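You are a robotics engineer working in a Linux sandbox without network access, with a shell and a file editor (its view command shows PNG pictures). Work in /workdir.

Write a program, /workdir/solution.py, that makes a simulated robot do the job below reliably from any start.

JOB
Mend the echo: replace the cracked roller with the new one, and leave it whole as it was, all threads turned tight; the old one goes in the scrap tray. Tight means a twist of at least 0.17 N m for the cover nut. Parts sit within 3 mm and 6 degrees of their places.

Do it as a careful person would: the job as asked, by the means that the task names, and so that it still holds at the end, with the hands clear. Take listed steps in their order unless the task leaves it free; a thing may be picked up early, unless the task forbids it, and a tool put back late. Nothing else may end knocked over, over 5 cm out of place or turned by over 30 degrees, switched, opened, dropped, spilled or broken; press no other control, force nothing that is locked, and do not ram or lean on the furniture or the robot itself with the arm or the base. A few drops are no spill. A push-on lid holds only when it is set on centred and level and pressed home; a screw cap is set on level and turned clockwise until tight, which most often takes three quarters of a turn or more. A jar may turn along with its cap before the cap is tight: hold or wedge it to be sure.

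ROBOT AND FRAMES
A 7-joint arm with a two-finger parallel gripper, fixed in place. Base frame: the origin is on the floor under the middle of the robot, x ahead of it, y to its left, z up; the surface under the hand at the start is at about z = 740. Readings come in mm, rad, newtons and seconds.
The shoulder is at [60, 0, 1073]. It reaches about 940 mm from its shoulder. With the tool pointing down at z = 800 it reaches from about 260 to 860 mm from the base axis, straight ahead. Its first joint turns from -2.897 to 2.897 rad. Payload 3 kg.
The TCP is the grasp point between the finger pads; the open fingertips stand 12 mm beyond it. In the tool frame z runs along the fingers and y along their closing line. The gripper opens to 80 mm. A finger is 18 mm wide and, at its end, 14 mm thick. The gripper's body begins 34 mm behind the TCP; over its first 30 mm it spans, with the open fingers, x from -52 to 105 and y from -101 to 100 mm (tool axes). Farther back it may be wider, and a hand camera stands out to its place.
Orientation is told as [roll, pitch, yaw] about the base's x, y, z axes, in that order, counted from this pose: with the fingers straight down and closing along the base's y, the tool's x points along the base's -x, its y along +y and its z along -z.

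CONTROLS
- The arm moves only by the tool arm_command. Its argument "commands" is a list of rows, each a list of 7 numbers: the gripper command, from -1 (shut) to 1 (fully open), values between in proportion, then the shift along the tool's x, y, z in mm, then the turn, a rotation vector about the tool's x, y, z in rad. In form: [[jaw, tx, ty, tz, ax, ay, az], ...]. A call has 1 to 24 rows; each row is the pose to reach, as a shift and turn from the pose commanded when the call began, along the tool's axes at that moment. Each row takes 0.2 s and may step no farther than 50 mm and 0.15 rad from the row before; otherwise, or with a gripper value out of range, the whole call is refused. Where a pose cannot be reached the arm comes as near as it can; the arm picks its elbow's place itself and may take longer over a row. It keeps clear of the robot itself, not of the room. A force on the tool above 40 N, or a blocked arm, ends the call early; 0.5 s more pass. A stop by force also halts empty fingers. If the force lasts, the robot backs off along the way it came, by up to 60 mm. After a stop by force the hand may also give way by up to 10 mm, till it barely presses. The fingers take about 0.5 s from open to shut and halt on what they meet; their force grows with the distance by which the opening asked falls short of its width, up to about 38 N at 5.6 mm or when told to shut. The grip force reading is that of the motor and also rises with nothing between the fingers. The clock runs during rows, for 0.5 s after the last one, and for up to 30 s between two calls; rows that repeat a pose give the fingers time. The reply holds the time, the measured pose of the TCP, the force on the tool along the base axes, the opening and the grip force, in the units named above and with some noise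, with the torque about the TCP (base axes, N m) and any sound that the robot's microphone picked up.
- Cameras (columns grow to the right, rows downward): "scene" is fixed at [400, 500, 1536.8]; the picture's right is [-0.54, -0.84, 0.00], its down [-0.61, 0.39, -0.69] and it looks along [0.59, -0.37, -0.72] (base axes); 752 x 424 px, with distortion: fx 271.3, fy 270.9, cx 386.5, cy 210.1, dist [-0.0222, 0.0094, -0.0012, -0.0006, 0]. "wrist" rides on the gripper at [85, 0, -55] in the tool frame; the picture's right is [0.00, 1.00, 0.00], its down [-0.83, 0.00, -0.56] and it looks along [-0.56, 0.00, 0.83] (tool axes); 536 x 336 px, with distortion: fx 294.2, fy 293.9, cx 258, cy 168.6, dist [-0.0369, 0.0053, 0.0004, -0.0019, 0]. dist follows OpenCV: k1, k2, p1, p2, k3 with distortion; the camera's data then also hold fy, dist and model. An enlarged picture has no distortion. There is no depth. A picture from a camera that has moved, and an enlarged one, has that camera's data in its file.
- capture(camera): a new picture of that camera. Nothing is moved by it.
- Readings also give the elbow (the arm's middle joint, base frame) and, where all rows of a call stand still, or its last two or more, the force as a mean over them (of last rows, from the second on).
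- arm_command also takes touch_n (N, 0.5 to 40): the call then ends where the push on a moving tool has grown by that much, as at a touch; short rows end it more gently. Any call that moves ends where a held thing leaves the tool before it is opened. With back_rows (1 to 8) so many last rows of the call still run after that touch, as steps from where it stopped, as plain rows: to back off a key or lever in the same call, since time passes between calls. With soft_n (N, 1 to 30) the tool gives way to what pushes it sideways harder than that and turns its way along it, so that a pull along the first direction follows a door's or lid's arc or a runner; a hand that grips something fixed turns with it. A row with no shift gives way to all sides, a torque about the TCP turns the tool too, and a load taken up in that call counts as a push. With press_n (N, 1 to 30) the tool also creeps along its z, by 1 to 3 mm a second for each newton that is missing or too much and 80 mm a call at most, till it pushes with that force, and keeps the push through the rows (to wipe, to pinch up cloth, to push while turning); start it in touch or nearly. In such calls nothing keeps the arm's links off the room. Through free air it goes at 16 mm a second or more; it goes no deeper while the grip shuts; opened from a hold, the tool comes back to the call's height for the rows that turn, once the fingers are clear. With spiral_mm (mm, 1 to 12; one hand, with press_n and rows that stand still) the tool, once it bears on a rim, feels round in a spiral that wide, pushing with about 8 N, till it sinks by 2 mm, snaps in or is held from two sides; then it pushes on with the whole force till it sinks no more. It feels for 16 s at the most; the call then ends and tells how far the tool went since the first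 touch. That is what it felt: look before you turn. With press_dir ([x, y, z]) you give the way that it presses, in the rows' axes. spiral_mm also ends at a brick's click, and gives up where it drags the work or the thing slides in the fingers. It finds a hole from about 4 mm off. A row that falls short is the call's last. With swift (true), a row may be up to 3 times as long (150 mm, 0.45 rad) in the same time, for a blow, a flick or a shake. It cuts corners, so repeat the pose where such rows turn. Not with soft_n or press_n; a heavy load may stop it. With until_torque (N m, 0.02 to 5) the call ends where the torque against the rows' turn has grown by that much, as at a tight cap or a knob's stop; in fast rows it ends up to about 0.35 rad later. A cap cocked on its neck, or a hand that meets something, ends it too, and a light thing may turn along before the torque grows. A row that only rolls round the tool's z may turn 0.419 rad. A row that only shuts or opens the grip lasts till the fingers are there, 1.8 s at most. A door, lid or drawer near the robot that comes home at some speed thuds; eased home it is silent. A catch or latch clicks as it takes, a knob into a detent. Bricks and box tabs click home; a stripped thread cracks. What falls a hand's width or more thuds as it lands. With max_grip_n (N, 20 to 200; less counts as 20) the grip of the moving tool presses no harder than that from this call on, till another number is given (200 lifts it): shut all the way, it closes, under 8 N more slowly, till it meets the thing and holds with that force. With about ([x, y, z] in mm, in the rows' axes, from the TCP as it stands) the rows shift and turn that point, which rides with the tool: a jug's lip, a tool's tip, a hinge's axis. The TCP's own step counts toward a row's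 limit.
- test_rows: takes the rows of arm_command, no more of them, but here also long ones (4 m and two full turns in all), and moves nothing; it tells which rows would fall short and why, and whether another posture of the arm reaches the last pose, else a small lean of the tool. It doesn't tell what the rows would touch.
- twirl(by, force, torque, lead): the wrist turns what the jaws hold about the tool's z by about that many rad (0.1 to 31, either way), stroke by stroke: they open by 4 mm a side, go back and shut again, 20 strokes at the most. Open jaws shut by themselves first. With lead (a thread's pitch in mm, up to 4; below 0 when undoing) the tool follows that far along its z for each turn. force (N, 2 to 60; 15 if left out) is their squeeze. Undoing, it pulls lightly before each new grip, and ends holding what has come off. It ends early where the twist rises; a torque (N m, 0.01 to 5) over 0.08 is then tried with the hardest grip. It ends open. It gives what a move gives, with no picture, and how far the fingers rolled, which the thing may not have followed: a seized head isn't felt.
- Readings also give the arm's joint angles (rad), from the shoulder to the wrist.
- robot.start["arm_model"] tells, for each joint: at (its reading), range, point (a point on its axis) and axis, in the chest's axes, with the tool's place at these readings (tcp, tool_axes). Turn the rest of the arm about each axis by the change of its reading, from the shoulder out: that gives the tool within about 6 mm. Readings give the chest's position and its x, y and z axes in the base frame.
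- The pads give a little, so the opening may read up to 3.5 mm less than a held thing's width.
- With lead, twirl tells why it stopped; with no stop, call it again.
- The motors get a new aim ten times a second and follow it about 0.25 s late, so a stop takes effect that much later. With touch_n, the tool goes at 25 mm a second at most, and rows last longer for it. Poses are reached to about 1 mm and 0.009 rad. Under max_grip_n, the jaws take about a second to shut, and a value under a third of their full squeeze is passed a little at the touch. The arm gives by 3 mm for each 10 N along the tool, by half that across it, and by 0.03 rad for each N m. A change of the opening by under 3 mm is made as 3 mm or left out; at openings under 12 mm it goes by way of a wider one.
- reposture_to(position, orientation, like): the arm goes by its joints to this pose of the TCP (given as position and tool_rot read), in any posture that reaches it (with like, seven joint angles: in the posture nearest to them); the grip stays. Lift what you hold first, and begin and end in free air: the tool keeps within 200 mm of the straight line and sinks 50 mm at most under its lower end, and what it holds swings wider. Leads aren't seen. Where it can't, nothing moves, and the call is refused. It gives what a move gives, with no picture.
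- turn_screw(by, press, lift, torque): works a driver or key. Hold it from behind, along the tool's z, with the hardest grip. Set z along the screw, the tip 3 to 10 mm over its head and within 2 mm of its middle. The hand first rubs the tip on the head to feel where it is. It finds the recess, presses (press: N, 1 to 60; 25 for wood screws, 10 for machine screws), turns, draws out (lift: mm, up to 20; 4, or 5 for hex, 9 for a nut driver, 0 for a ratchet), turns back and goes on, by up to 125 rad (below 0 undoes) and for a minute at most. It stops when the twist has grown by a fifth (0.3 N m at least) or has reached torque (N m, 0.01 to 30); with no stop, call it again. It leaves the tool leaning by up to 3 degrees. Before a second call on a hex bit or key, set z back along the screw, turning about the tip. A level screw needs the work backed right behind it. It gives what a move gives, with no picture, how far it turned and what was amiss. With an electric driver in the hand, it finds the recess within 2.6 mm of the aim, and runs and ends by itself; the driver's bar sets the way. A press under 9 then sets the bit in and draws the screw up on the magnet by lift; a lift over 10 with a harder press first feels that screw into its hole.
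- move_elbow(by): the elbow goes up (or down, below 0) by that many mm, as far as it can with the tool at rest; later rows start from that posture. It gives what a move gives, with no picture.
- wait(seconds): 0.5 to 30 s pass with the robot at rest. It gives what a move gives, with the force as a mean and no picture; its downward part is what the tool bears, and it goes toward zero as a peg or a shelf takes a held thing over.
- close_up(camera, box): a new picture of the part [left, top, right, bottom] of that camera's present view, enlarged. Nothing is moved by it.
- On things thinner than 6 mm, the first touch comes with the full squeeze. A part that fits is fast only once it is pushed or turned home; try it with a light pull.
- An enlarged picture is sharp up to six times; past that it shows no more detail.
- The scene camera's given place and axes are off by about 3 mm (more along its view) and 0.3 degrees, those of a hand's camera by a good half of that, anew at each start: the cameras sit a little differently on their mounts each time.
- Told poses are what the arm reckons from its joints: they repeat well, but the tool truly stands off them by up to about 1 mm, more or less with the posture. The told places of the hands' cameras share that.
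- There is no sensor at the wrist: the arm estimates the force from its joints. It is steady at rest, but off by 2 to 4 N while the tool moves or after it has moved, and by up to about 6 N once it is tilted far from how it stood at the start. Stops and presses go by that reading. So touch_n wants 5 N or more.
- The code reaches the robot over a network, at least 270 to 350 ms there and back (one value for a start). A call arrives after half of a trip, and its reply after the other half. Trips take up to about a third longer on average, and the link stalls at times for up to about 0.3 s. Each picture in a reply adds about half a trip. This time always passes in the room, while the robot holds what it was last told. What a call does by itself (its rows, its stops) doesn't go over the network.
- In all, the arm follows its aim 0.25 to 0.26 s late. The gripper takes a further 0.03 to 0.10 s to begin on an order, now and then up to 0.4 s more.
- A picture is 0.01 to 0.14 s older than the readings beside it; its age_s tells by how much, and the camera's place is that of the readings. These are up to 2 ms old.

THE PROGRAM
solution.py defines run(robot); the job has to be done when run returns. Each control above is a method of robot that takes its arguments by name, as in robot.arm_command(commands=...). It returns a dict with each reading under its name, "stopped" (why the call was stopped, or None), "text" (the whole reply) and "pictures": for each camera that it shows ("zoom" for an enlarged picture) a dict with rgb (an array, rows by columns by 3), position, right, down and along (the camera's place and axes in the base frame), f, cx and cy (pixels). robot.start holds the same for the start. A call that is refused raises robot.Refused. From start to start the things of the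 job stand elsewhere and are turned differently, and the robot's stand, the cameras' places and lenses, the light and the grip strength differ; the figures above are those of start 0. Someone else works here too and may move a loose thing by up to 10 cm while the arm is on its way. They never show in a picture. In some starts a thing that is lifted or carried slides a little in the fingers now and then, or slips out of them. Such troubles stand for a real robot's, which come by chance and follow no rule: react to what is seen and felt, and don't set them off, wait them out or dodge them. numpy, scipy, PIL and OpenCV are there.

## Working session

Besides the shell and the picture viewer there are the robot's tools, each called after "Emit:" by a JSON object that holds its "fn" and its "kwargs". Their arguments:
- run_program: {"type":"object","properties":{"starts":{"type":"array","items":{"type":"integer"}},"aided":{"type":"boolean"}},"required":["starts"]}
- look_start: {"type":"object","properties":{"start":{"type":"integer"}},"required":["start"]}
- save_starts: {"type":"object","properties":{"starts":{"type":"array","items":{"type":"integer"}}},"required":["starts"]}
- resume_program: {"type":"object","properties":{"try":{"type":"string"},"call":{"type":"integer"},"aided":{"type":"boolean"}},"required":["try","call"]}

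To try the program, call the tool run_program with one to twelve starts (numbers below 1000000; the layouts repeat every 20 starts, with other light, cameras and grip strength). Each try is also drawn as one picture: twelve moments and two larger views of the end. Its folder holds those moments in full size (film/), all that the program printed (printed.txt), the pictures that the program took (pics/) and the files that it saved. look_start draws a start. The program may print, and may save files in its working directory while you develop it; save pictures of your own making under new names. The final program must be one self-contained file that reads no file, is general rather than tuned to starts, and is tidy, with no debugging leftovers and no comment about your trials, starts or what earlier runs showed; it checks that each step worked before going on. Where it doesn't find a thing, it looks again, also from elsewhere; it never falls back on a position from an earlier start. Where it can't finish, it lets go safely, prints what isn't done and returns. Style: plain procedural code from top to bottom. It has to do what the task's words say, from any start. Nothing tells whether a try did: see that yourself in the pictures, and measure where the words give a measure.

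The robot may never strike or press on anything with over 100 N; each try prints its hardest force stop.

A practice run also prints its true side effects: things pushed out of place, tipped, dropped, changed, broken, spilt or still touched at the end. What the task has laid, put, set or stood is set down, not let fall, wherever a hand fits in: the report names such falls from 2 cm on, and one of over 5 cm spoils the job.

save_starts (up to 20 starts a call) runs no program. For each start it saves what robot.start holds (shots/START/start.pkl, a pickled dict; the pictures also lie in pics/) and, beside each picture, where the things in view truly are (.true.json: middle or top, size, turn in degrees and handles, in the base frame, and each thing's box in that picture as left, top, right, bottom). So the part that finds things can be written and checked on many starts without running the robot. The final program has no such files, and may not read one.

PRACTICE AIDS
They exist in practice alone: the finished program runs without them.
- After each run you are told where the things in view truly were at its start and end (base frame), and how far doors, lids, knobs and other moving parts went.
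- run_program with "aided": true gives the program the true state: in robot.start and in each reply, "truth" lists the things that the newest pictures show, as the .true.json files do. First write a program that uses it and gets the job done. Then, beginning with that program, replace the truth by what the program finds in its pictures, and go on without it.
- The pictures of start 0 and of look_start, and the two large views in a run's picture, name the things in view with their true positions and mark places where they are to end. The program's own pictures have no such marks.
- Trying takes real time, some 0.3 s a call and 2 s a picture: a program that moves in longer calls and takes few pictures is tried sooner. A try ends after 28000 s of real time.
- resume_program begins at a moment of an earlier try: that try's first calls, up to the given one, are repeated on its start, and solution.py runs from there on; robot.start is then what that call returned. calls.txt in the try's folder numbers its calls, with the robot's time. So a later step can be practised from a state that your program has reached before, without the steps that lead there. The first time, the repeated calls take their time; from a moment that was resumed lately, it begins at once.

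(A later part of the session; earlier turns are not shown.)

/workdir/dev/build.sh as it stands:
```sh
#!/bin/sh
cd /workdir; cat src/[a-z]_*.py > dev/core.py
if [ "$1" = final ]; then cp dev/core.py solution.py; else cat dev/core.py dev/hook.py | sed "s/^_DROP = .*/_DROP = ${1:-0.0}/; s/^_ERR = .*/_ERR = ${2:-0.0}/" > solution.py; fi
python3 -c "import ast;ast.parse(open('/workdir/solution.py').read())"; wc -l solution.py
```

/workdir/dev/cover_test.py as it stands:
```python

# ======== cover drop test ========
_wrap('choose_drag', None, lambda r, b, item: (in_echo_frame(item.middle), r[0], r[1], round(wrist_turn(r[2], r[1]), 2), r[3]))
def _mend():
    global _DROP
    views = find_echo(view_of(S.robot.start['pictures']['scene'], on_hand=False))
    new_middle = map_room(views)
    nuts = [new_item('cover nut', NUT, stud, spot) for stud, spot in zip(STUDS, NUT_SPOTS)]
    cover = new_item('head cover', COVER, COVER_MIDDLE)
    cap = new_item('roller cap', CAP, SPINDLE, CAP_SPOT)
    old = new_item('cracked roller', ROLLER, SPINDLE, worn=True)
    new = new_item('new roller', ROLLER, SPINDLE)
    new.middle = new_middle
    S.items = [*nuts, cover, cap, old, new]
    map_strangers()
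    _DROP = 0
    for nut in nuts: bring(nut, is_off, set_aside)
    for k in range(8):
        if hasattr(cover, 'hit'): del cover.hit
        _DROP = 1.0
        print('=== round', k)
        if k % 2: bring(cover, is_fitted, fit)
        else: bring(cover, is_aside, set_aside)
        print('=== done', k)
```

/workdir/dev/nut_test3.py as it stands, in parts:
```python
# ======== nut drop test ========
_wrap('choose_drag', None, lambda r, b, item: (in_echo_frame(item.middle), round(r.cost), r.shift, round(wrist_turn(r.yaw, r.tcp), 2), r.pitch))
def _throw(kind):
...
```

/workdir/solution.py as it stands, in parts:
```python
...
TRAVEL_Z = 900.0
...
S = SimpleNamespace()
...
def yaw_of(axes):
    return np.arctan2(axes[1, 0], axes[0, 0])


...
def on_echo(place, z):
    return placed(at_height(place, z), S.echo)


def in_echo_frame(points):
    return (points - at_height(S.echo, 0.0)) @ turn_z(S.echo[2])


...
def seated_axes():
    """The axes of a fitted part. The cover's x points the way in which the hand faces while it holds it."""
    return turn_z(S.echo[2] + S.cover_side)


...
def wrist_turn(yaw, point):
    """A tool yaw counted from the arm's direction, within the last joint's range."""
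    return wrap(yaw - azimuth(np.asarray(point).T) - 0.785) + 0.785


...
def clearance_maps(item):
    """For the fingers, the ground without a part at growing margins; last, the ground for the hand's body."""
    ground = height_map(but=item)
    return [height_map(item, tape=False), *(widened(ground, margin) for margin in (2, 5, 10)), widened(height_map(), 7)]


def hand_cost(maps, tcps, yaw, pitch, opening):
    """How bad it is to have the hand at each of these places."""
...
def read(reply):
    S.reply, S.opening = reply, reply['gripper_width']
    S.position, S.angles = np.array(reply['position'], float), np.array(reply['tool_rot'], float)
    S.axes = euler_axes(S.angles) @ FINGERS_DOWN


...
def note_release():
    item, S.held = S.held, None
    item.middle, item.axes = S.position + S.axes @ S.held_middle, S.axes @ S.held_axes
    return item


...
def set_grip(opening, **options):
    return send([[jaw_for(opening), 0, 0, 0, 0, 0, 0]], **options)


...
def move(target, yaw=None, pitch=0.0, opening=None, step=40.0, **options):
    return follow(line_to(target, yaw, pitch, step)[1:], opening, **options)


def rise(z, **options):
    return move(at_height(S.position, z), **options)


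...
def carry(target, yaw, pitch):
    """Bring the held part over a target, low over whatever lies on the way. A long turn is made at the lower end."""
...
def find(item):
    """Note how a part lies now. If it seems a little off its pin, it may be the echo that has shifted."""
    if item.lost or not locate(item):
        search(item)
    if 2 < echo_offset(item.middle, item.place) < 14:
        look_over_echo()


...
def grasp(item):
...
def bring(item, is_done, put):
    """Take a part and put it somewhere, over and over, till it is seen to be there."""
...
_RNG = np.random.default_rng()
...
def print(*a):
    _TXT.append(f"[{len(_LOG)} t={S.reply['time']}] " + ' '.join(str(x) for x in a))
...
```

```bash
cd /workdir && grep -h "choose_drag" runs/037_start6[0247]/log.txt runs/038_start64/log.txt | cut -c1-140; python3 - <<'EOF'
s = open('dev/cover_test.py').read()
s = s.replace("(in_echo_frame(item.middle), r[0], r[1], round(wrist_turn(r[2], r[1]), 2), r[3])", "(in_echo_frame(item.middle), round(r.cost), r.shift, round(wrist_turn(r.yaw, r.tcp), 2), r.pitch)")
s = s[:s.index("    for k in range(8):")] + '''    for k in range(2):
        print('=== round', k)
        find(cover); grasp(cover)
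        spot = (_RNG.uniform(-40, 40), -90 - 25 - _RNG.uniform(3, 14)); yaw = yaw_of(seated_axes())
        maps = clearance_maps(cover)
        z = min(z for z in np.arange(770, 900, 5.0) if hand_cost(maps, on_echo(spot, z)[None], yaw, 0.0, 60) < 500 or z > 890)
        carry(on_echo(spot, z + 10), yaw, 0.0); move(on_echo(spot, z), yaw, 0.0)
        print('   INJECT', np.round(spot), z)
        note_release().lost = True
        set_grip(S.opening + 10); rise(TRAVEL_Z + 20)
        bring(cover, is_fitted, fit)
        print('=== done', k)
_MAXCALLS = 340
'''
open('dev/cover_test2.py', 'w').write(s)
EOF
dev/build.sh && cat dev/cover_test2.py >> solution.py
```

```text
[161 t=426.5]   choose_drag [ -49.54 -150.26  750.  ] [-30. -40.   0.] [503.78 203.8  772.  ] 0.71 0.0
[165 t=423.7]   choose_drag [  97.37 -160.31  750.  ] [-10. -50.   0.] [581.66 -23.99 772.  ] 0.83 0.0
[233 t=653.6]   choose_drag [  24.25 -182.92  750.  ] [-30.   0.   0.] [513.23  11.   772.  ] 0.57 0.0
[311 t=866.0]   choose_drag [-202.45  193.86  750.  ] [-30.  10.   0.] [616.24 346.58 772.  ] -1.46 0.0
[169 t=429.9]   choose_drag [100.78 124.51 750.  ] [80. 40.  0.] [625.25 213.03 774.22] 0.19 0.32
[301 t=854.1]   choose_drag [ 64.96 136.1  748.14] [100. -10.   0.] [605.12 246.34 772.36] 0.44 0.32
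[344 t=936.6]   choose_drag [-230.79   55.51  750.  ] [10. 20.  0.] [488.42 284.74 773.55] 1.68 0.2
1638 solution.py
```

Emit:
{"fn": "run_program", "kwargs": {"starts": [60,62,64,68,71]}}

```text
start 60: the program ran to its end; ended at 840 s after 301 calls; force stops 0; side effects: none; picture: runs/050_start60/film.png
truly, at the start (base frame, mm): tape echo middle [600.0, 324.0, 794.0], turned -20.0 degrees; new roller middle [575.0, 16.0, 747.0], turned 74.0 degrees; head cover middle [593.0, 305.0, 826.0], turned -20.0 degrees; cover nut middle [501.0, 338.0, 844.0], turned -20.0 degrees; cover nut middle [685.0, 272.0, 844.0], turned -20.0 degrees; scrap tray top [728.0, 113.0, 744.0], turned -87.0 degrees; caddy middle [293.0, 434.0, 766.0], turned -45.0 degrees
truly, at the end (base frame, mm): tape echo middle [599.0, 323.0, 794.0], turned -19.0 degrees; new roller middle [575.0, 16.0, 747.0], turned 74.0 degrees; head cover middle [593.0, 305.0, 826.0], turned -20.0 degrees; cover nut middle [567.0, 370.0, 809.0], turned -95.0 degrees; cover nut middle [660.0, 338.0, 809.0], turned -77.0 degrees; scrap tray top [728.0, 113.0, 744.0], turned -87.0 degrees; caddy middle [293.0, 434.0, 766.0], turned -45.0 degrees; scrap tray middle [728.0, 113.0, 753.0], turned -87.0 degrees; echo leaflet middle [855.0, 437.0, 873.0], turned -43.0 degrees
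[298 t=826.4] The new roller is in, the echo is closed and the cracked roller is in the scrap tray.

start 62: the program ran to its end; ended at 760 s after 286 calls; force stops 0; side effects: none; picture: runs/050_start62/film.png
truly, at the start (base frame, mm): tape echo middle [621.0, 154.0, 794.0], turned -44.0 degrees; new roller middle [504.0, 99.0, 747.0], turned -32.0 degrees; head cover middle [607.0, 140.0, 826.0], turned -44.0 degrees; cover nut middle [537.0, 209.0, 844.0], turned -44.0 degrees; cover nut middle [677.0, 72.0, 844.0], turned -44.0 degrees; scrap tray top [799.0, 28.0, 744.0], turned -45.0 degrees; caddy middle [293.0, 363.0, 766.0], turned -45.0 degrees
truly, at the end (base frame, mm): tape echo middle [620.0, 154.0, 794.0], turned -44.0 degrees; new roller middle [425.0, 7.0, 747.0], turned -64.0 degrees; head cover middle [607.0, 140.0, 826.0], turned -44.0 degrees; cover nut middle [611.0, 211.0, 809.0], turned -122.0 degrees; cover nut middle [680.0, 143.0, 809.0], turned 62.0 degrees; scrap tray top [799.0, 28.0, 744.0], turned -45.0 degrees; echo leaflet middle [854.0, 318.0, 873.0], turned -35.0 degrees; scrap tray middle [799.0, 28.0, 753.0], turned -45.0 degrees; caddy middle [293.0, 363.0, 766.0], turned -45.0 degrees
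[283 t=746.6] The new roller is in, the echo is closed and the cracked roller is in the scrap tray.

start 64: the program ran to its end; ended at 730 s after 224 calls; force stops 0; side effects: te cover on the floor; picture: runs/050_start64/film.png
truly, at the start (base frame, mm): tape echo middle [585.0, 65.0, 794.0], turned -52.0 degrees; new roller middle [657.0, 274.0, 747.0], turned -77.0 degrees; head cover middle [570.0, 53.0, 826.0], turned -52.0 degrees; cover nut middle [509.0, 130.0, 844.0], turned -52.0 degrees; cover nut middle [630.0, -24.0, 844.0], turned -52.0 degrees; cracked roller middle [592.0, 24.0, 811.0], turned -52.0 degrees; scrap tray top [749.0, 196.0, 744.0], turned 141.0 degrees
truly, at the end (base frame, mm): tape echo middle [584.0, 64.0, 794.0], turned -52.0 degrees; new roller middle [657.0, 274.0, 747.0], turned -77.0 degrees; head cover middle [369.0, -42.0, 10.0], turned 156.0 degrees; roller cap middle [592.0, 24.0, 825.0], turned -52.0 degrees; cover nut middle [582.0, 120.0, 809.0], turned -131.0 degrees; cover nut middle [643.0, 45.0, 809.0], turned 55.0 degrees; cracked roller middle [592.0, 24.0, 811.0], turned -52.0 degrees; scrap tray top [749.0, 196.0, 744.0], turned 141.0 degrees; scrap tray middle [749.0, 196.0, 753.0], turned 141.0 degrees
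[221 t=695.8] Not done: the head cover was not found. Not in place: cover nut, cover nut, head cover, cracked roller, new roller

start 68: the program ran to its end; ended at 951 s after 336 calls; force stops 0; side effects: none; picture: runs/050_start68/film.png
truly, at the start (base frame, mm): tape echo middle [661.0, 388.0, 794.0], turned -67.0 degrees; new roller middle [471.0, 246.0, 747.0], turned 109.0 degrees; head cover middle [643.0, 380.0, 826.0], turned -67.0 degrees; cover nut middle [604.0, 470.0, 844.0], turned -67.0 degrees; cover nut middle [682.0, 290.0, 844.0], turned -67.0 degrees; cracked roller middle [657.0, 347.0, 811.0], turned -67.0 degrees; scrap tray top [785.0, 184.0, 744.0], turned 16.0 degrees
truly, at the end (base frame, mm): tape echo middle [660.0, 388.0, 794.0], turned -67.0 degrees; new roller middle [471.0, 246.0, 747.0], turned 109.0 degrees; head cover middle [643.0, 380.0, 826.0], turned -67.0 degrees; cover nut middle [673.0, 444.0, 809.0], turned -21.0 degrees; cover nut middle [713.0, 355.0, 809.0], turned -172.0 degrees; scrap tray top [785.0, 184.0, 744.0], turned 16.0 degrees; echo leaflet middle [876.0, 533.0, 873.0], turned -44.0 degrees; scrap tray middle [785.0, 184.0, 753.0], turned 16.0 degrees; caddy middle [328.0, 540.0, 766.0], turned -45.0 degrees
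[333 t=938.3] The new roller is in, the echo is closed and the cracked roller is in the scrap tray.

start 71: the program ran to its end; ended at 516 s after 203 calls; force stops 0; side effects: te cover is still touched; picture: runs/050_start71/film.png
truly, at the start (base frame, mm): tape echo middle [490.0, 226.0, 794.0], turned -42.0 degrees; new roller middle [370.0, 405.0, 747.0], turned 34.0 degrees; head cover middle [477.0, 211.0, 826.0], turned -42.0 degrees; cover nut middle [405.0, 277.0, 844.0], turned -42.0 degrees; cover nut middle [550.0, 146.0, 844.0], turned -42.0 degrees; scrap tray top [693.0, 134.0, 744.0], turned -45.0 degrees
truly, at the end (base frame, mm): tape echo middle [490.0, 225.0, 794.0], turned -42.0 degrees; head cover middle [330.0, 102.0, 787.0], turned -42.0 degrees; roller cap middle [504.0, 187.0, 825.0], turned -42.0 degrees; cover nut middle [478.0, 282.0, 809.0], turned 34.0 degrees; cover nut middle [551.0, 217.0, 809.0], turned -117.0 degrees; cracked roller middle [504.0, 187.0, 811.0], turned -42.0 degrees; scrap tray top [693.0, 134.0, 744.0], turned -45.0 degrees; scrap tray middle [693.0, 134.0, 753.0], turned -45.0 degrees; caddy middle [187.0, 470.0, 766.0], turned -45.0 degrees
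[203 t=514.0]    !! back_off>set_aside>set_down>carry>follow>send None None [329.5, 103.1, 792.3] REACH
```

```bash
cd /workdir; for r in 60 62 64 68 71; do echo == $r; grep -v "check_echo\|likeliest head cover 16\|likeliest cover nut 16\|mind_elbow\|best_pose cover nut" runs/050_start$r/log.txt | cut -c1-170 | head -50; done
```

```text
== 60
[14 t=29.6]   calibrate [600.65 329.09  -0.34] [-0.25  0.99 -1.5   0.    0.   -0.  ] 0.8820276497695853
[120 t=280.4] === round 0
[125 t=302.3]   best_pose head cover 0.72 [592.14 305.36 826.  ] [-0.19 -0.15  0.  ] tilt 0
[125 t=302.3]   choose_grasp head cover 1.9 [0.  0.  5.5] -0.86 0.0 50 49.5
[134 t=330.3]    INJECT [   1. -119.] 815.0
[147 t=356.8]   likeliest head cover 120 | 0.64 [562. 213. 750.] 1.0 | 0.45 [442. 321. 800.] 0.8 | 0.37 [558. 217. 775.] 1.0 | 0.34 [454. 337. 800.] 0.8 | 0.33 [442. 297.
[151 t=395.9]   best_pose head cover 0.59 [559.91 213.49 750.  ] [-2.5   0.14  0.  ] tilt 0
[151 t=395.9]   choose_grasp head cover 2116.8 [0.  0.  5.5] -0.74 0.0 50 49.5
[151 t=395.9]   choose_drag [   0.34 -122.14  750.  ] 5 [-90. -40.   0.] 0.82 -0.2
[162 t=429.0]   best_pose head cover 0.57 [474.02 173.95 750.  ] [4.11 0.47 0.  ] tilt 0
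[162 t=429.0] Trying again: there was no room to take the head cover
[171 t=452.8]   best_pose head cover 0.61 [474.37 173.87 750.  ] [ 0.35 -0.08  0.  ] tilt 0
[175 t=470.8]   best_pose head cover 0.6 [474.33 173.77 750.  ] [-0.04 -0.1   0.  ] tilt 0
[175 t=470.8]   choose_grasp head cover 1020.3 [0.  0.  5.5] -0.74 0.0 50 49.5
[175 t=470.8]   choose_drag [ -67.64 -188.19  750.  ] 1 [  0. -10.   0.] 0.83 0.0
[185 t=501.1]   best_pose head cover 0.65 [474.06 165.5  750.  ] [-0.28  1.74  0.  ] tilt 0
[185 t=501.1] Trying again: there was no room to take the head cover
[194 t=525.8]   best_pose head cover 0.64 [474.01 165.55 750.  ] [-0.04  0.04  0.  ] tilt 0
[199 t=544.5]   best_pose head cover 0.64 [473.94 165.42 750.  ] [-0.07 -0.13  0.  ] tilt 0
[199 t=544.5]   choose_grasp head cover 1.7 [0.  0.  5.5] -0.72 0.0 50 49.5
[209 t=571.7]   inspect_held head cover [-0.15  0.   -0.21]
[213 t=579.5]   slide_on head cover True [0.81 0.39 0.6 ] 0.0
[221 t=591.8]   best_pose head cover 0.74 [593.1  305.86 826.  ] [0.98 0.26 0.  ] tilt 0
[221 t=591.8] === done 0
[221 t=591.8] === round 1
[226 t=611.2]   best_pose head cover 0.75 [592.89 305.98 826.  ] [-0.21  0.12  0.  ] tilt 0
[226 t=611.2]   choose_grasp head cover 1.9 [0.  0.  5.5] -0.86 0.0 50 49.5
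[235 t=638.4]    INJECT [  15. -118.] 815.0
[249 t=667.0]   likeliest head cover 120 | 0.70 [576. 212. 750.] 1.0 | 0.37 [576. 212. 775.] 1.0 | 0.34 [456. 316. 807.] 0.8 | 0.32 [544. 236. 809.] 1.0 | 0.30 [552. 280.
[253 t=706.1]   best_pose head cover 0.61 [576.02 211.71 750.  ] [ 0.07 -0.21  0.  ] tilt 0
[253 t=706.1]   choose_grasp head cover 2116.8 [0.  0.  5.5] -0.73 0.0 50 49.5
[253 t=706.1]   choose_drag [  15.5  -118.72  750.  ] 5 [-80. -60.   0.] 0.83 -0.2
[264 t=739.7]   best_pose head cover 0.67 [498.46 152.54 750.  ] [2.43 0.82 0.  ] tilt 0
[264 t=739.7] Trying again: there was no room to take the head cover
[273 t=763.9]   best_pose head cover 0.64 [498.65 152.43 750.  ] [ 0.2 -0.1  0. ] tilt 0
[277 t=781.6]   best_pose head cover 0.67 [498.44 152.5  750.  ] [-0.21  0.07  0.  ] tilt 0
[277 t=781.6]   choose_grasp head cover 8.3 [0.  0.  5.5] -0.67 0.0 50 49.5
[287 t=807.9]   inspect_held head cover [-0.2   0.   -0.27]
[291 t=814.9]   slide_on head cover True [0.23 0.28 0.37] 0.0
[298 t=826.4]   best_pose head cover 0.73 [592.6 305.9 826. ] [0.29 0.4  0.  ] tilt 0
[298 t=826.4] === done 1
[298 t=826.4] The new roller is in, the echo is closed and the cracked roller is in the scrap tray.
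== 62
[14 t=28.0]   calibrate [623.99 159.92  -0.77] [-1.05  1.42 -1.71  0.    0.    0.  ] 0.8903625110521662
[124 t=269.5] === round 0
[129 t=290.4]   best_pose head cover 0.8 [606.55 141.61 826.  ] [-0.04 -0.36  0.  ] tilt 0
[129 t=290.4]   choose_grasp head cover 2.6 [0.  0.  5.5] 2.12 0.0 50 49.5
[138 t=321.7]    INJECT [ -19. -126.] 815.0
[150 t=346.0]   likeliest head cover 120 | 0.71 [522.  82. 750.] 1.0 | 0.34 [522.  98. 764.] 1.0 | 0.32 [550.  58. 750.] 1.0 | 0.30 [574. 126. 828.] 1.0 | 0.30 [534.  86.
[154 t=384.6]   best_pose head cover 0.66 [521.76  82.2  750.  ] [-0.56 -0.15  0.  ] tilt 0
[154 t=384.6]   choose_grasp head cover 2117.8 [0.  0.  5.5] 2.2 0.0 50 49.5
[154 t=384.6]   choose_drag [ -19.   -126.32  750.  ] 4 [ -50. -100.    0.] 0.63 -0.2
[165 t=417.8]   best_pose head cover 0.71 [472.68 -17.15 750.  ] [0.92 0.66 0.  ] tilt 0
[165 t=417.8] Trying again: there was no room to take the head cover
[174 t=441.4]   best_pose head cover 0.71 [472.94 -16.81 750.  ] [0.26 0.33 0.  ] tilt 0
[179 t=460.2]   best_pose head cover 0.7 [473.09 -16.79 750.  ] [0.15 0.02 0.  ] tilt 0
[179 t=460.2]   choose_grasp head cover 3.0 [0.  0.  5.5] 2.41 0.0 50 49.5
[191 t=493.1]   inspect_held head cover [0.22 0.01 0.3 ]
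[195 t=500.6]   slide_on head cover True [0.6  0.19 0.2 ] 0.0
[202 t=511.4]   best_pose head cover 0.79 [606.95 141.1  826.  ] [0.38 0.07 0.  ] tilt 0
[202 t=511.4] === done 0
[202 t=511.4] === round 1
[206 t=529.1]   best_pose head cover 0.78 [607.17 141.36 826.  ] [0.22 0.26 0.  ] tilt 0
[206 t=529.1]   choose_grasp head cover 2.6 [0.  0.  5.5] 2.12 0.0 50 49.5
[215 t=558.2]    INJECT [ -22. -122.] 820.0
[230 t=585.7]   likeliest head cover 120 | 0.62 [523.  88. 750.] 1.0 | 0.33 [519.  96. 778.] 1.0 | 0.30 [531.  96. 806.] 1.0 | 0.30 [499. 116. 750.] 1.0 | 0.30 [547. 148.
[234 t=624.4]   best_pose head cover 0.66 [523.21  86.71 750.  ] [ 0.49 -1.11  0.  ] tilt 0
[234 t=624.4]   choose_grasp head cover 2106.6 [0.  0.  5.5] 2.2 0.0 50 49.5
[234 t=624.4]   choose_drag [ -21.68 -121.95  750.  ] 5 [-30. -90.   0.] 0.62 -0.2
[247 t=658.1]   best_pose head cover 0.73 [494.3  -2.3 750. ] [1.1  0.99 0.  ] tilt 0
[247 t=658.1] Trying again: there was no room to take the head cover
[257 t=683.1]   best_pose head cover 0.7 [494.45  -2.31 750.  ] [ 0.15 -0.    0.  ] tilt 0
[261 t=699.3]   best_pose head cover 0.7 [494.57  -2.42 750.  ] [ 0.12 -0.11  0.  ] tilt 0
[261 t=699.3]   choose_grasp head cover 3.0 [0.  0.  5.5] 2.38 0.0 50 49.5
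[272 t=729.6]   inspect_held head cover [0.23 0.01 0.31]
[276 t=736.3]   slide_on head cover True [-0.21 -0.13  0.29] 0.0
[283 t=746.6]   best_pose head cover 0.79 [606.24 141.6  826.  ] [-0.28  0.08  0.  ] tilt 0
[283 t=746.6] === done 1
[283 t=746.6] The new roller is in, the echo is closed and the cracked roller is in the scrap tray.
== 64
[16 t=31.2]   calibrate [589.68  67.68  -0.9 ] [-0.7   0.47 -0.51  0.   -0.    0.  ] 0.9213759213759214
[126 t=283.5] === round 0
[131 t=305.0]   best_pose head cover 0.84 [569.53  51.88 826.  ] [-0.51 -0.33  0.  ] tilt 0
[131 t=305.0]   choose_grasp head cover 2.6 [0.  0.  5.5] 2.14 0.0 50 49.5
[140 t=336.8]    INJECT [  22. -122.] 815.0
[141 t=336.8]    !! _mend>set_grip>send None thud [507.3, -24.9, 815.1] 
[153 t=362.7]   likeliest head cover 120 | 0.28 [519.  63. 828.] 1.0 | 0.28 [627. -57. 830.] 0.8 | 0.27 [567.  35. 841.] 1.0 | 0.27 [539.  31. 825.] 1.0 | 0.26 [579. -17.
[157 t=401.7]   best_pose head cover 0.26 [521.34  57.1  818.53] [ 2.15 -6.16 -9.47] tilt 11
[163 t=426.9]   best_pose head cover 0.29 [513.88  68.96 835.19] [-5.31  5.7   7.19] tilt 17
[167 t=454.8]   best_pose head cover 0.2 [610.97 -40.62 841.  ] [-16.23  16.12  10.55] tilt 0
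[171 t=472.1]   best_pose head cover 0.2 [556.67  19.66 831.94] [-10.53 -15.6   -9.06] tilt 6
[175 t=489.7]   best_pose head cover 0.24 [537.3   43.59 832.24] [-1.9  12.34  7.36] tilt 11
[179 t=507.0]   best_pose head cover 0.19 [567.26  -0.53 828.  ] [-11.94  16.22   3.87] tilt 0
[189 t=540.5]   likeliest head cover 120 | 0.26 [501.  82. 812.] 1.0 | 0.23 [485. 102. 812.] 1.0 | 0.23 [469.  42. 790.] 0.9 | 0.23 [449.  66. 750.] 1.0 | 0.22 [449.  94.
[194 t=580.2]   best_pose head cover 0.22 [497.23  95.24 824.  ] [-3.68 13.51 12.  ] tilt 0
[204 t=612.3]   likeliest head cover 120 | 0.26 [553.  55. 828.] 1.0 | 0.26 [541. 103. 833.] 1.0 | 0.25 [569.  75. 841.] 1.0 | 0.24 [521.  75. 822.] 1.0 | 0.24 [537.  27.
[208 t=651.0]   best_pose head cover 0.22 [538.97  46.47 832.24] [-13.65  -8.2    3.99] tilt 11
[212 t=668.6]   best_pose head cover 0.18 [524.62  88.7  834.87] [-16.   -13.97   1.48] tilt 11
[221 t=695.8]   likeliest head cover 120 | 0.22 [ 619. -124.  785.] 0.9 | 0.21 [ 603. -136.  780.] 0.9 | 0.21 [647. -96. 810.] 0.8 | 0.20 [655.  48. 823.] 1.0 | 0.20 [ 65
Traceback (most recent call last):
  File "solution.py", line 1627, in mend
    try: _mend()
         ~~~~~^^
  File "solution.py", line 1666, in _mend
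    bring(cover, is_fitted, fit)
    ~~~~~^^^^^^^^^^^^^^^^^^^^^^^
  File "solution.py", line 1477, in bring
    find(item)
    ~~~~^^^^^^
  File "solution.py", line 1150, in find
    search(item)
    ~~~~~~^^^^^^
  File "solution.py", line 1144, in search
    raise Missing(f'the {item.name} was not found')
<run_path>.Missing: the head cover was not found

[221 t=695.8] Not done: the head cover was not found. Not in place: cover nut, cover nut, head cover, cracked roller, new roller
== 68
[19 t=42.6]   calibrate [666.57 390.58  -1.16] [ 1.46  2.98 -1.34  0.   -0.   -0.  ] 0.822463768115942
[129 t=307.5] === round 0
[134 t=317.2]   best_pose head cover 0.78 [642.72 380.32 826.  ] [-0.9  -0.35  0.  ] tilt 0
[134 t=317.2]   choose_grasp head cover 1.5 [0.  0.  5.5] 1.4 0.0 50 49.5
[143 t=348.8]    INJECT [  40. -122.] 815.0
[154 t=368.7]   likeliest head cover 120 | 0.68 [571. 306. 750.] 1.0 | 0.31 [611. 338. 812.] 1.0 | 0.30 [571. 314. 782.] 0.9 | 0.30 [555. 342. 750.] 1.0 | 0.29 [579. 330.
[158 t=406.3]   best_pose head cover 0.57 [570.53 306.07 750.  ] [-0.37  0.52  0.  ] tilt 0
[158 t=406.3]   choose_grasp head cover 2116.6 [0.  0.  5.5] 1.45 0.0 50 49.5
[158 t=406.3]   choose_drag [  39.35 -121.16  750.  ] 5 [  20. -150.    0.] -0.12 -0.2
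[169 t=440.8]   best_pose head cover 0.69 [590.49 157.43 750.  ] [-0.04  1.36  0.  ] tilt 0
[169 t=440.8] Trying again: there was no room to take the head cover
[178 t=465.5]   best_pose head cover 0.69 [590.14 157.41 750.  ] [-0.35 -0.02  0.  ] tilt 0
[182 t=483.6]   best_pose head cover 0.69 [590.18 157.67 750.  ] [0.03 0.26 0.  ] tilt 0
[182 t=483.6]   choose_grasp head cover 2.0 [0.  0.  5.5] 1.71 0.0 50 49.5
[191 t=511.0]    !! _mend>bring>fit>carry>follow>send stopped in row 4: the held thing left the tool; the commanded pose is now the measured one None [590.4, 158.6, 826.7
[191 t=512.6] Trying again: the head cover slipped out of the fingers
[206 t=541.2]   likeliest head cover 120 | 0.65 [591. 158. 750.] 1.0 | 0.32 [571. 150. 750.] 1.0 | 0.27 [611. 166. 750.] 1.0 | 0.26 [583. 190. 750.] 1.0 | 0.25 [603. 122.
[210 t=580.3]   best_pose head cover 0.64 [589.35 156.99 750.  ] [-1.29 -1.15  0.  ] tilt 0
[214 t=598.3]   best_pose head cover 0.69 [589.04 156.91 750.  ] [-0.31 -0.08  0.  ] tilt 0
[214 t=598.3]   choose_grasp head cover 2.0 [0.  0.  5.5] 1.71 0.0 50 49.5
[224 t=627.2]   inspect_held head cover [ 0.13 -0.    0.18]
[228 t=635.1]   slide_on head cover True [0.22 0.04 0.32] 0.0
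[235 t=644.4]   best_pose head cover 0.75 [643.36 380.12 826.  ] [ 0.15 -0.19  0.  ] tilt 0
[235 t=644.4] === done 0
[235 t=644.4] === round 1
[239 t=661.8]   best_pose head cover 0.77 [643.64 379.98 826.  ] [ 0.28 -0.13  0.  ] tilt 0
[239 t=661.8]   choose_grasp head cover 1.5 [0.  0.  5.5] 1.4 0.0 50 49.5
[248 t=690.9]    INJECT [ -17. -123.] 815.0
[259 t=710.8]   likeliest head cover 120 | 0.61 [546. 358. 750.] 1.0 | 0.32 [534. 430. 807.] 0.8 | 0.31 [586. 370. 812.] 1.0 | 0.30 [554. 358. 780.] 0.9 | 0.30 [562. 326.
[264 t=749.8]   best_pose head cover 0.53 [546.34 358.39 749.09] [-0.09  0.06 -0.91] tilt 0
[264 t=749.8]   choose_grasp head cover 2117.1 [0.  0.  5.5] 1.34 0.0 50 49.5
[264 t=749.8]   choose_drag [ -18.49 -122.57  749.09] 5 [-70. -10.   0.] -0.23 -0.32
[276 t=783.5]   best_pose head cover 0.67 [478.25 349.21 749.09] [1.92 0.82 0.  ] tilt 0
[276 t=783.5] Trying again: there was no room to take the head cover
[285 t=807.5]   best_pose head cover 0.66 [478.19 348.98 749.09] [-0.07 -0.23  0.  ] tilt 0
[289 t=825.1]   best_pose head cover 0.67 [478.42 349.   749.09] [0.24 0.02 0.  ] tilt 0
[289 t=825.1]   choose_grasp head cover 1020.5 [0.  0.  5.5] 1.26 0.0 50 49.5
[289 t=825.1]   choose_drag [ -36.72 -188.46  749.09] 1 [-20.  10.   0.] -0.31 0.0
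[299 t=854.6]   best_pose head cover 0.62 [461.09 358.49 749.09] [ 2.67 -0.51  0.  ] tilt 0
[299 t=854.6] Trying again: there was no room to take the head cover
[308 t=877.3]   best_pose head cover 0.61 [461.41 358.2  749.09] [ 0.32 -0.29  0.  ] tilt 0
[312 t=892.7]   best_pose head cover 0.64 [461.04 358.47 749.09] [-0.38  0.27  0.  ] tilt 0
[312 t=892.7]   choose_grasp head cover 1.2 [0.  0.  5.5] 1.23 0.0 50 49.5
[322 t=920.7]   inspect_held head cover [-0.07  0.   -0.1 ]
[326 t=928.7]   slide_on head cover True [ 0.15 -0.09 -0.32] 0.0
[333 t=938.3]   best_pose head cover 0.78 [643.07 380.05 826.  ] [ 0.03 -0.22  0.  ] tilt 0
[333 t=938.3] === done 1
[333 t=938.3] The new roller is in, the echo is closed and the cracked roller is in the scrap tray.
== 71
[14 t=27.1]   calibrate [494.03 229.83  -0.74] [ 1.79  0.79  0.56  0.    0.   -0.  ] 0.8797054009819967
[124 t=288.3] === round 0
[129 t=297.5]   best_pose head cover 0.77 [476.94 210.63 826.  ] [-0.31 -0.66  0.  ] tilt 0
[129 t=297.5]   choose_grasp head cover 2.3 [0.  0.  5.5] 1.94 0.0 50 49.5
[138 t=329.8]    INJECT [ -40. -129.] 815.0
[151 t=355.7]   likeliest head cover 120 | 0.65 [378. 160. 750.] 1.0 | 0.36 [390. 188. 812.] 1.0 | 0.34 [382. 172. 778.] 1.0 | 0.30 [402. 164. 800.] 0.8 | 0.30 [370. 200.
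[155 t=394.7]   best_pose head cover 0.64 [377.47 160.51 750.  ] [-0.37  0.22  0.  ] tilt 0
[155 t=394.7]   choose_grasp head cover 2117.4 [0.  0.  5.5] 1.94 0.0 50 49.5
[155 t=394.7]   choose_drag [ -40.06 -129.05  750.  ] 7 [-50. -60.   0.] 0.37 0.0
[161 t=420.2]    !! _mend>bring>grasp>drag>rise>move>follow>send None None [327.0, 100.3, 796.0] REACH
[162 t=421.4]    !! _mend>bring>grasp>drag>locate>look_at>travel>rise>move>follow>send None None [327.4, 100.2, 798.6] REACH
[164 t=422.7]    !! _mend>bring>grasp>drag>locate>look_at>travel>rise>move>follow>send None None [327.3, 100.5, 800.0] REACH
[165 t=424.3]   best_pose head cover 0.65 [329.52 103.08 750.  ] [2.04 2.56 0.  ] tilt 0
[165 t=424.3] Trying again: there was no room to take the head cover
[167 t=435.9]    !! _mend>bring>back_off>rise>move>follow>send None None [327.5, 100.4, 801.0] REACH
[168 t=436.9]    !! _mend>bring>take_stock>look_over_echo>look_at>travel>rise>move>follow>send None None [327.5, 100.5, 801.0] REACH
[170 t=438.1]    !! _mend>bring>take_stock>find>locate>look_at>travel>rise>move>follow>send None None [327.5, 100.5, 801.0] REACH
[172 t=442.3]    !! _mend>bring>take_stock>find>locate>look_at>travel>rise>move>follow>send None None [327.5, 100.5, 801.0] REACH
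[173 t=443.9]   best_pose head cover 0.65 [329.37 102.93 750.  ] [-0.14 -0.14  0.  ] tilt 0
[174 t=443.9]    !! _mend>bring>find>locate>look_at>travel>rise>move>follow>send None None [327.5, 100.5, 801.0] REACH
[176 t=454.9]    !! _mend>bring>find>locate>look_at>travel>rise>move>follow>send None None [327.5, 100.5, 801.0] REACH
[177 t=456.4]   best_pose head cover 0.65 [329.44 102.94 750.  ] [0.07 0.   0.  ] tilt 0
[177 t=456.4]   choose_grasp head cover 2.6 [0.  0.  5.5] 2.04 0.0 50 49.5
[178 t=456.4]    !! _mend>bring>grasp>aim_at>look_at>travel>rise>move>follow>send None None [327.5, 100.5, 801.0] REACH
[180 t=468.7]    !! _mend>bring>grasp>move>follow>send None None [328.4, 99.8, 801.5] REACH
[185 t=480.2]    !! _mend>bring>fit>carry>follow>send None None [329.5, 102.9, 792.4] REACH
[185 t=481.6] Trying again: the hand was stopped on its way with the head cover
[185 t=481.6]   choose_place head cover 30.1 [489.47  -9.05 755.5 ] 2.12 -0.0
[186 t=481.6]    !! _mend>bring>back_off>set_aside>set_down>carry>follow>send None None [329.5, 103.1, 792.3] REACH
[186 t=483.5] Trying again: the hand was stopped on its way with the head cover
[186 t=483.5]   choose_place head cover 30.1 [489.47  -8.85 755.5 ] 2.11 -0.0
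[187 t=483.5]    !! _mend>bring>back_off>set_aside>set_down>carry>follow>send None None [329.5, 103.1, 792.3] REACH
[187 t=485.5] Trying again: the hand was stopped on its way with the head cover
[187 t=485.5]   choose_place head cover 30.1 [489.47  -8.85 755.5 ] 2.11 -0.0
[188 t=485.5]    !! _mend>bring>back_off>set_aside>set_down>carry>follow>send None None [329.5, 103.1, 792.3] REACH
[188 t=487.3] Trying again: the hand was stopped on its way with the head cover
[188 t=487.3]   choose_place head cover 30.1 [489.47  -8.85 755.5 ] 2.11 -0.0
[189 t=487.3]    !! _mend>bring>back_off>set_aside>set_down>carry>follow>send None None [329.4, 103.1, 792.3] REACH
[189 t=489.2] Trying again: the hand was stopped on its way with the head cover
[189 t=489.2]   choose_place head cover 30.1 [489.37  -8.85 755.5 ] 2.11 -0.0
[190 t=489.2]    !! _mend>bring>back_off>set_aside>set_down>carry>follow>send None None [329.5, 103.1, 792.3] REACH
[190 t=491.1] Trying again: the hand was stopped on its way with the head cover
[190 t=491.1]   choose_place head cover 30.1 [489.47  -8.85 755.5 ] 2.11 -0.0
[191 t=491.1]    !! _mend>bring>back_off>set_aside>set_down>carry>follow>send None None [329.5, 103.1, 792.3] REACH
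[191 t=493.0] Trying again: the hand was stopped on its way with the head cover
[191 t=493.0]   choose_place head cover 30.1 [489.47  -8.85 755.5 ] 2.11 -0.0
[192 t=493.0]    !! _mend>bring>back_off>set_aside>set_down>carry>follow>send None None [329.5, 103.1, 792.3] REACH
[192 t=494.9] Trying again: the hand was stopped on its way with the head cover
[192 t=494.9]   choose_place head cover 30.1 [489.47  -8.85 755.5 ] 2.11 -0.0
[193 t=494.9]    !! _mend>bring>back_off>set_aside>set_down>carry>follow>send None None [329.5, 103.1, 792.3] REACH
```

```bash
cd /workdir && ls && wc -l src/*.py && cat dev/build.sh && grep -n "def choose_drag" -A60 src/*.py
```

```text
dev
pics
runs
shots
solution.py
solution_final_a.py
solution_final_b.py
src
src_v1
src_v22
src_v35
src_v39
src_v44
start0
  147 src/a_head.py
  206 src/b_vision.py
  196 src/c_parts.py
  256 src/d_plan.py
  140 src/e_motion.py
  227 src/f_find.py
  390 src/g_job.py
 1562 total
#!/bin/sh
cd /workdir; cat src/[a-z]_*.py > dev/core.py
if [ "$1" = final ]; then cp dev/core.py solution.py; else cat dev/core.py dev/hook.py | sed "s/^_DROP = .*/_DROP = ${1:-0.0}/; s/^_ERR = .*/_ERR = ${2:-0.0}/" > solution.py; fi
python3 -c "import ast;ast.parse(open('/workdir/solution.py').read())"; wc -l solution.py
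src/d_plan.py:228:def choose_drag(item):
src/d_plan.py-229-    """The best way to slide a part, with the fingertips on its top, to where the hand has room to take it."""
src/d_plan.py-230-    part, maps, options = item.part, clearance_maps(item), []
src/d_plan.py-231-    shifts = square_grid((0, 0), 150, 10.0, 0.0).reshape(-1, 3)
src/d_plan.py-232-    outline = item.middle + surface_of(part, part.radius / 3) @ item.axes.T
src/d_plan.py-233-    yaws = np.array([yaw for yaw, _, _ in closing_lines(item)])
src/d_plan.py-234-    costs = np.min([hand_cost(maps, item.middle + part.grip * UP + shifts, yaw, 0.0, part.width + 10)
src/d_plan.py-235-                    for yaw in yaws[::6]], axis=0)
src/d_plan.py-236-    costs += table_cost(item, shifts[:, None] + outline, item.middle) + 0.1 * np.linalg.norm(shifts, axis=-1)
src/d_plan.py-237-    costs += sum(200 * (headroom(maps[0], share * shifts, outline) < -3) for share in np.linspace(0.2, 1, 5))
src/d_plan.py-238-    if part is not COVER:
src/d_plan.py-239-        costs -= 15 * echo_distance(item.middle + 10 * unit(shifts))
src/d_plan.py-240-    shift, top = shifts[np.argmin(costs)], at_height(item.middle, outline[:, 2].max())
src/d_plan.py-241-    yaws, opening = (yaws + [-np.pi / 2, np.pi / 2], 60.0) if part is COVER else (yaws, 0.0)
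src/d_plan.py-242-    for yaw in yaws:
src/d_plan.py-243-        for pitch in (*PITCHES, -0.5, 0.85, 0.95):
src/d_plan.py-244-            tcp = top - tool_axes(yaw, pitch) @ (-8 * np.sign(pitch), 0, 12)
src/d_plan.py-245-            cost = hand_cost(maps, np.array([tcp, tcp + shift]), yaw, pitch, opening).max() + 12 * abs(pitch)
src/d_plan.py-246-            options.append(SimpleNamespace(cost=cost + 30 * times_tried(item, yaw, pitch), shift=shift, tcp=tcp,
src/d_plan.py-247-                                           yaw=yaw, pitch=pitch, opening=opening))
src/d_plan.py-248-    return min(options, key=lambda option: option.cost)
src/d_plan.py-249-
src/d_plan.py-250-
src/d_plan.py-251-def tray_place():
src/d_plan.py-252-    """Where and how the hand best stands the held part in the tray."""
src/d_plan.py-253-    spots = placed(square_grid((0, 0), 18, 6.0, 0.0).reshape(-1, 3), S.tray)
src/d_plan.py-254-    return choose_place(spots, TABLE_Z + 4, lambda _: 0.2 * np.linalg.norm(spots[:, :2] - S.tray[:2], axis=-1))
src/d_plan.py-255-
src/d_plan.py-256-
```

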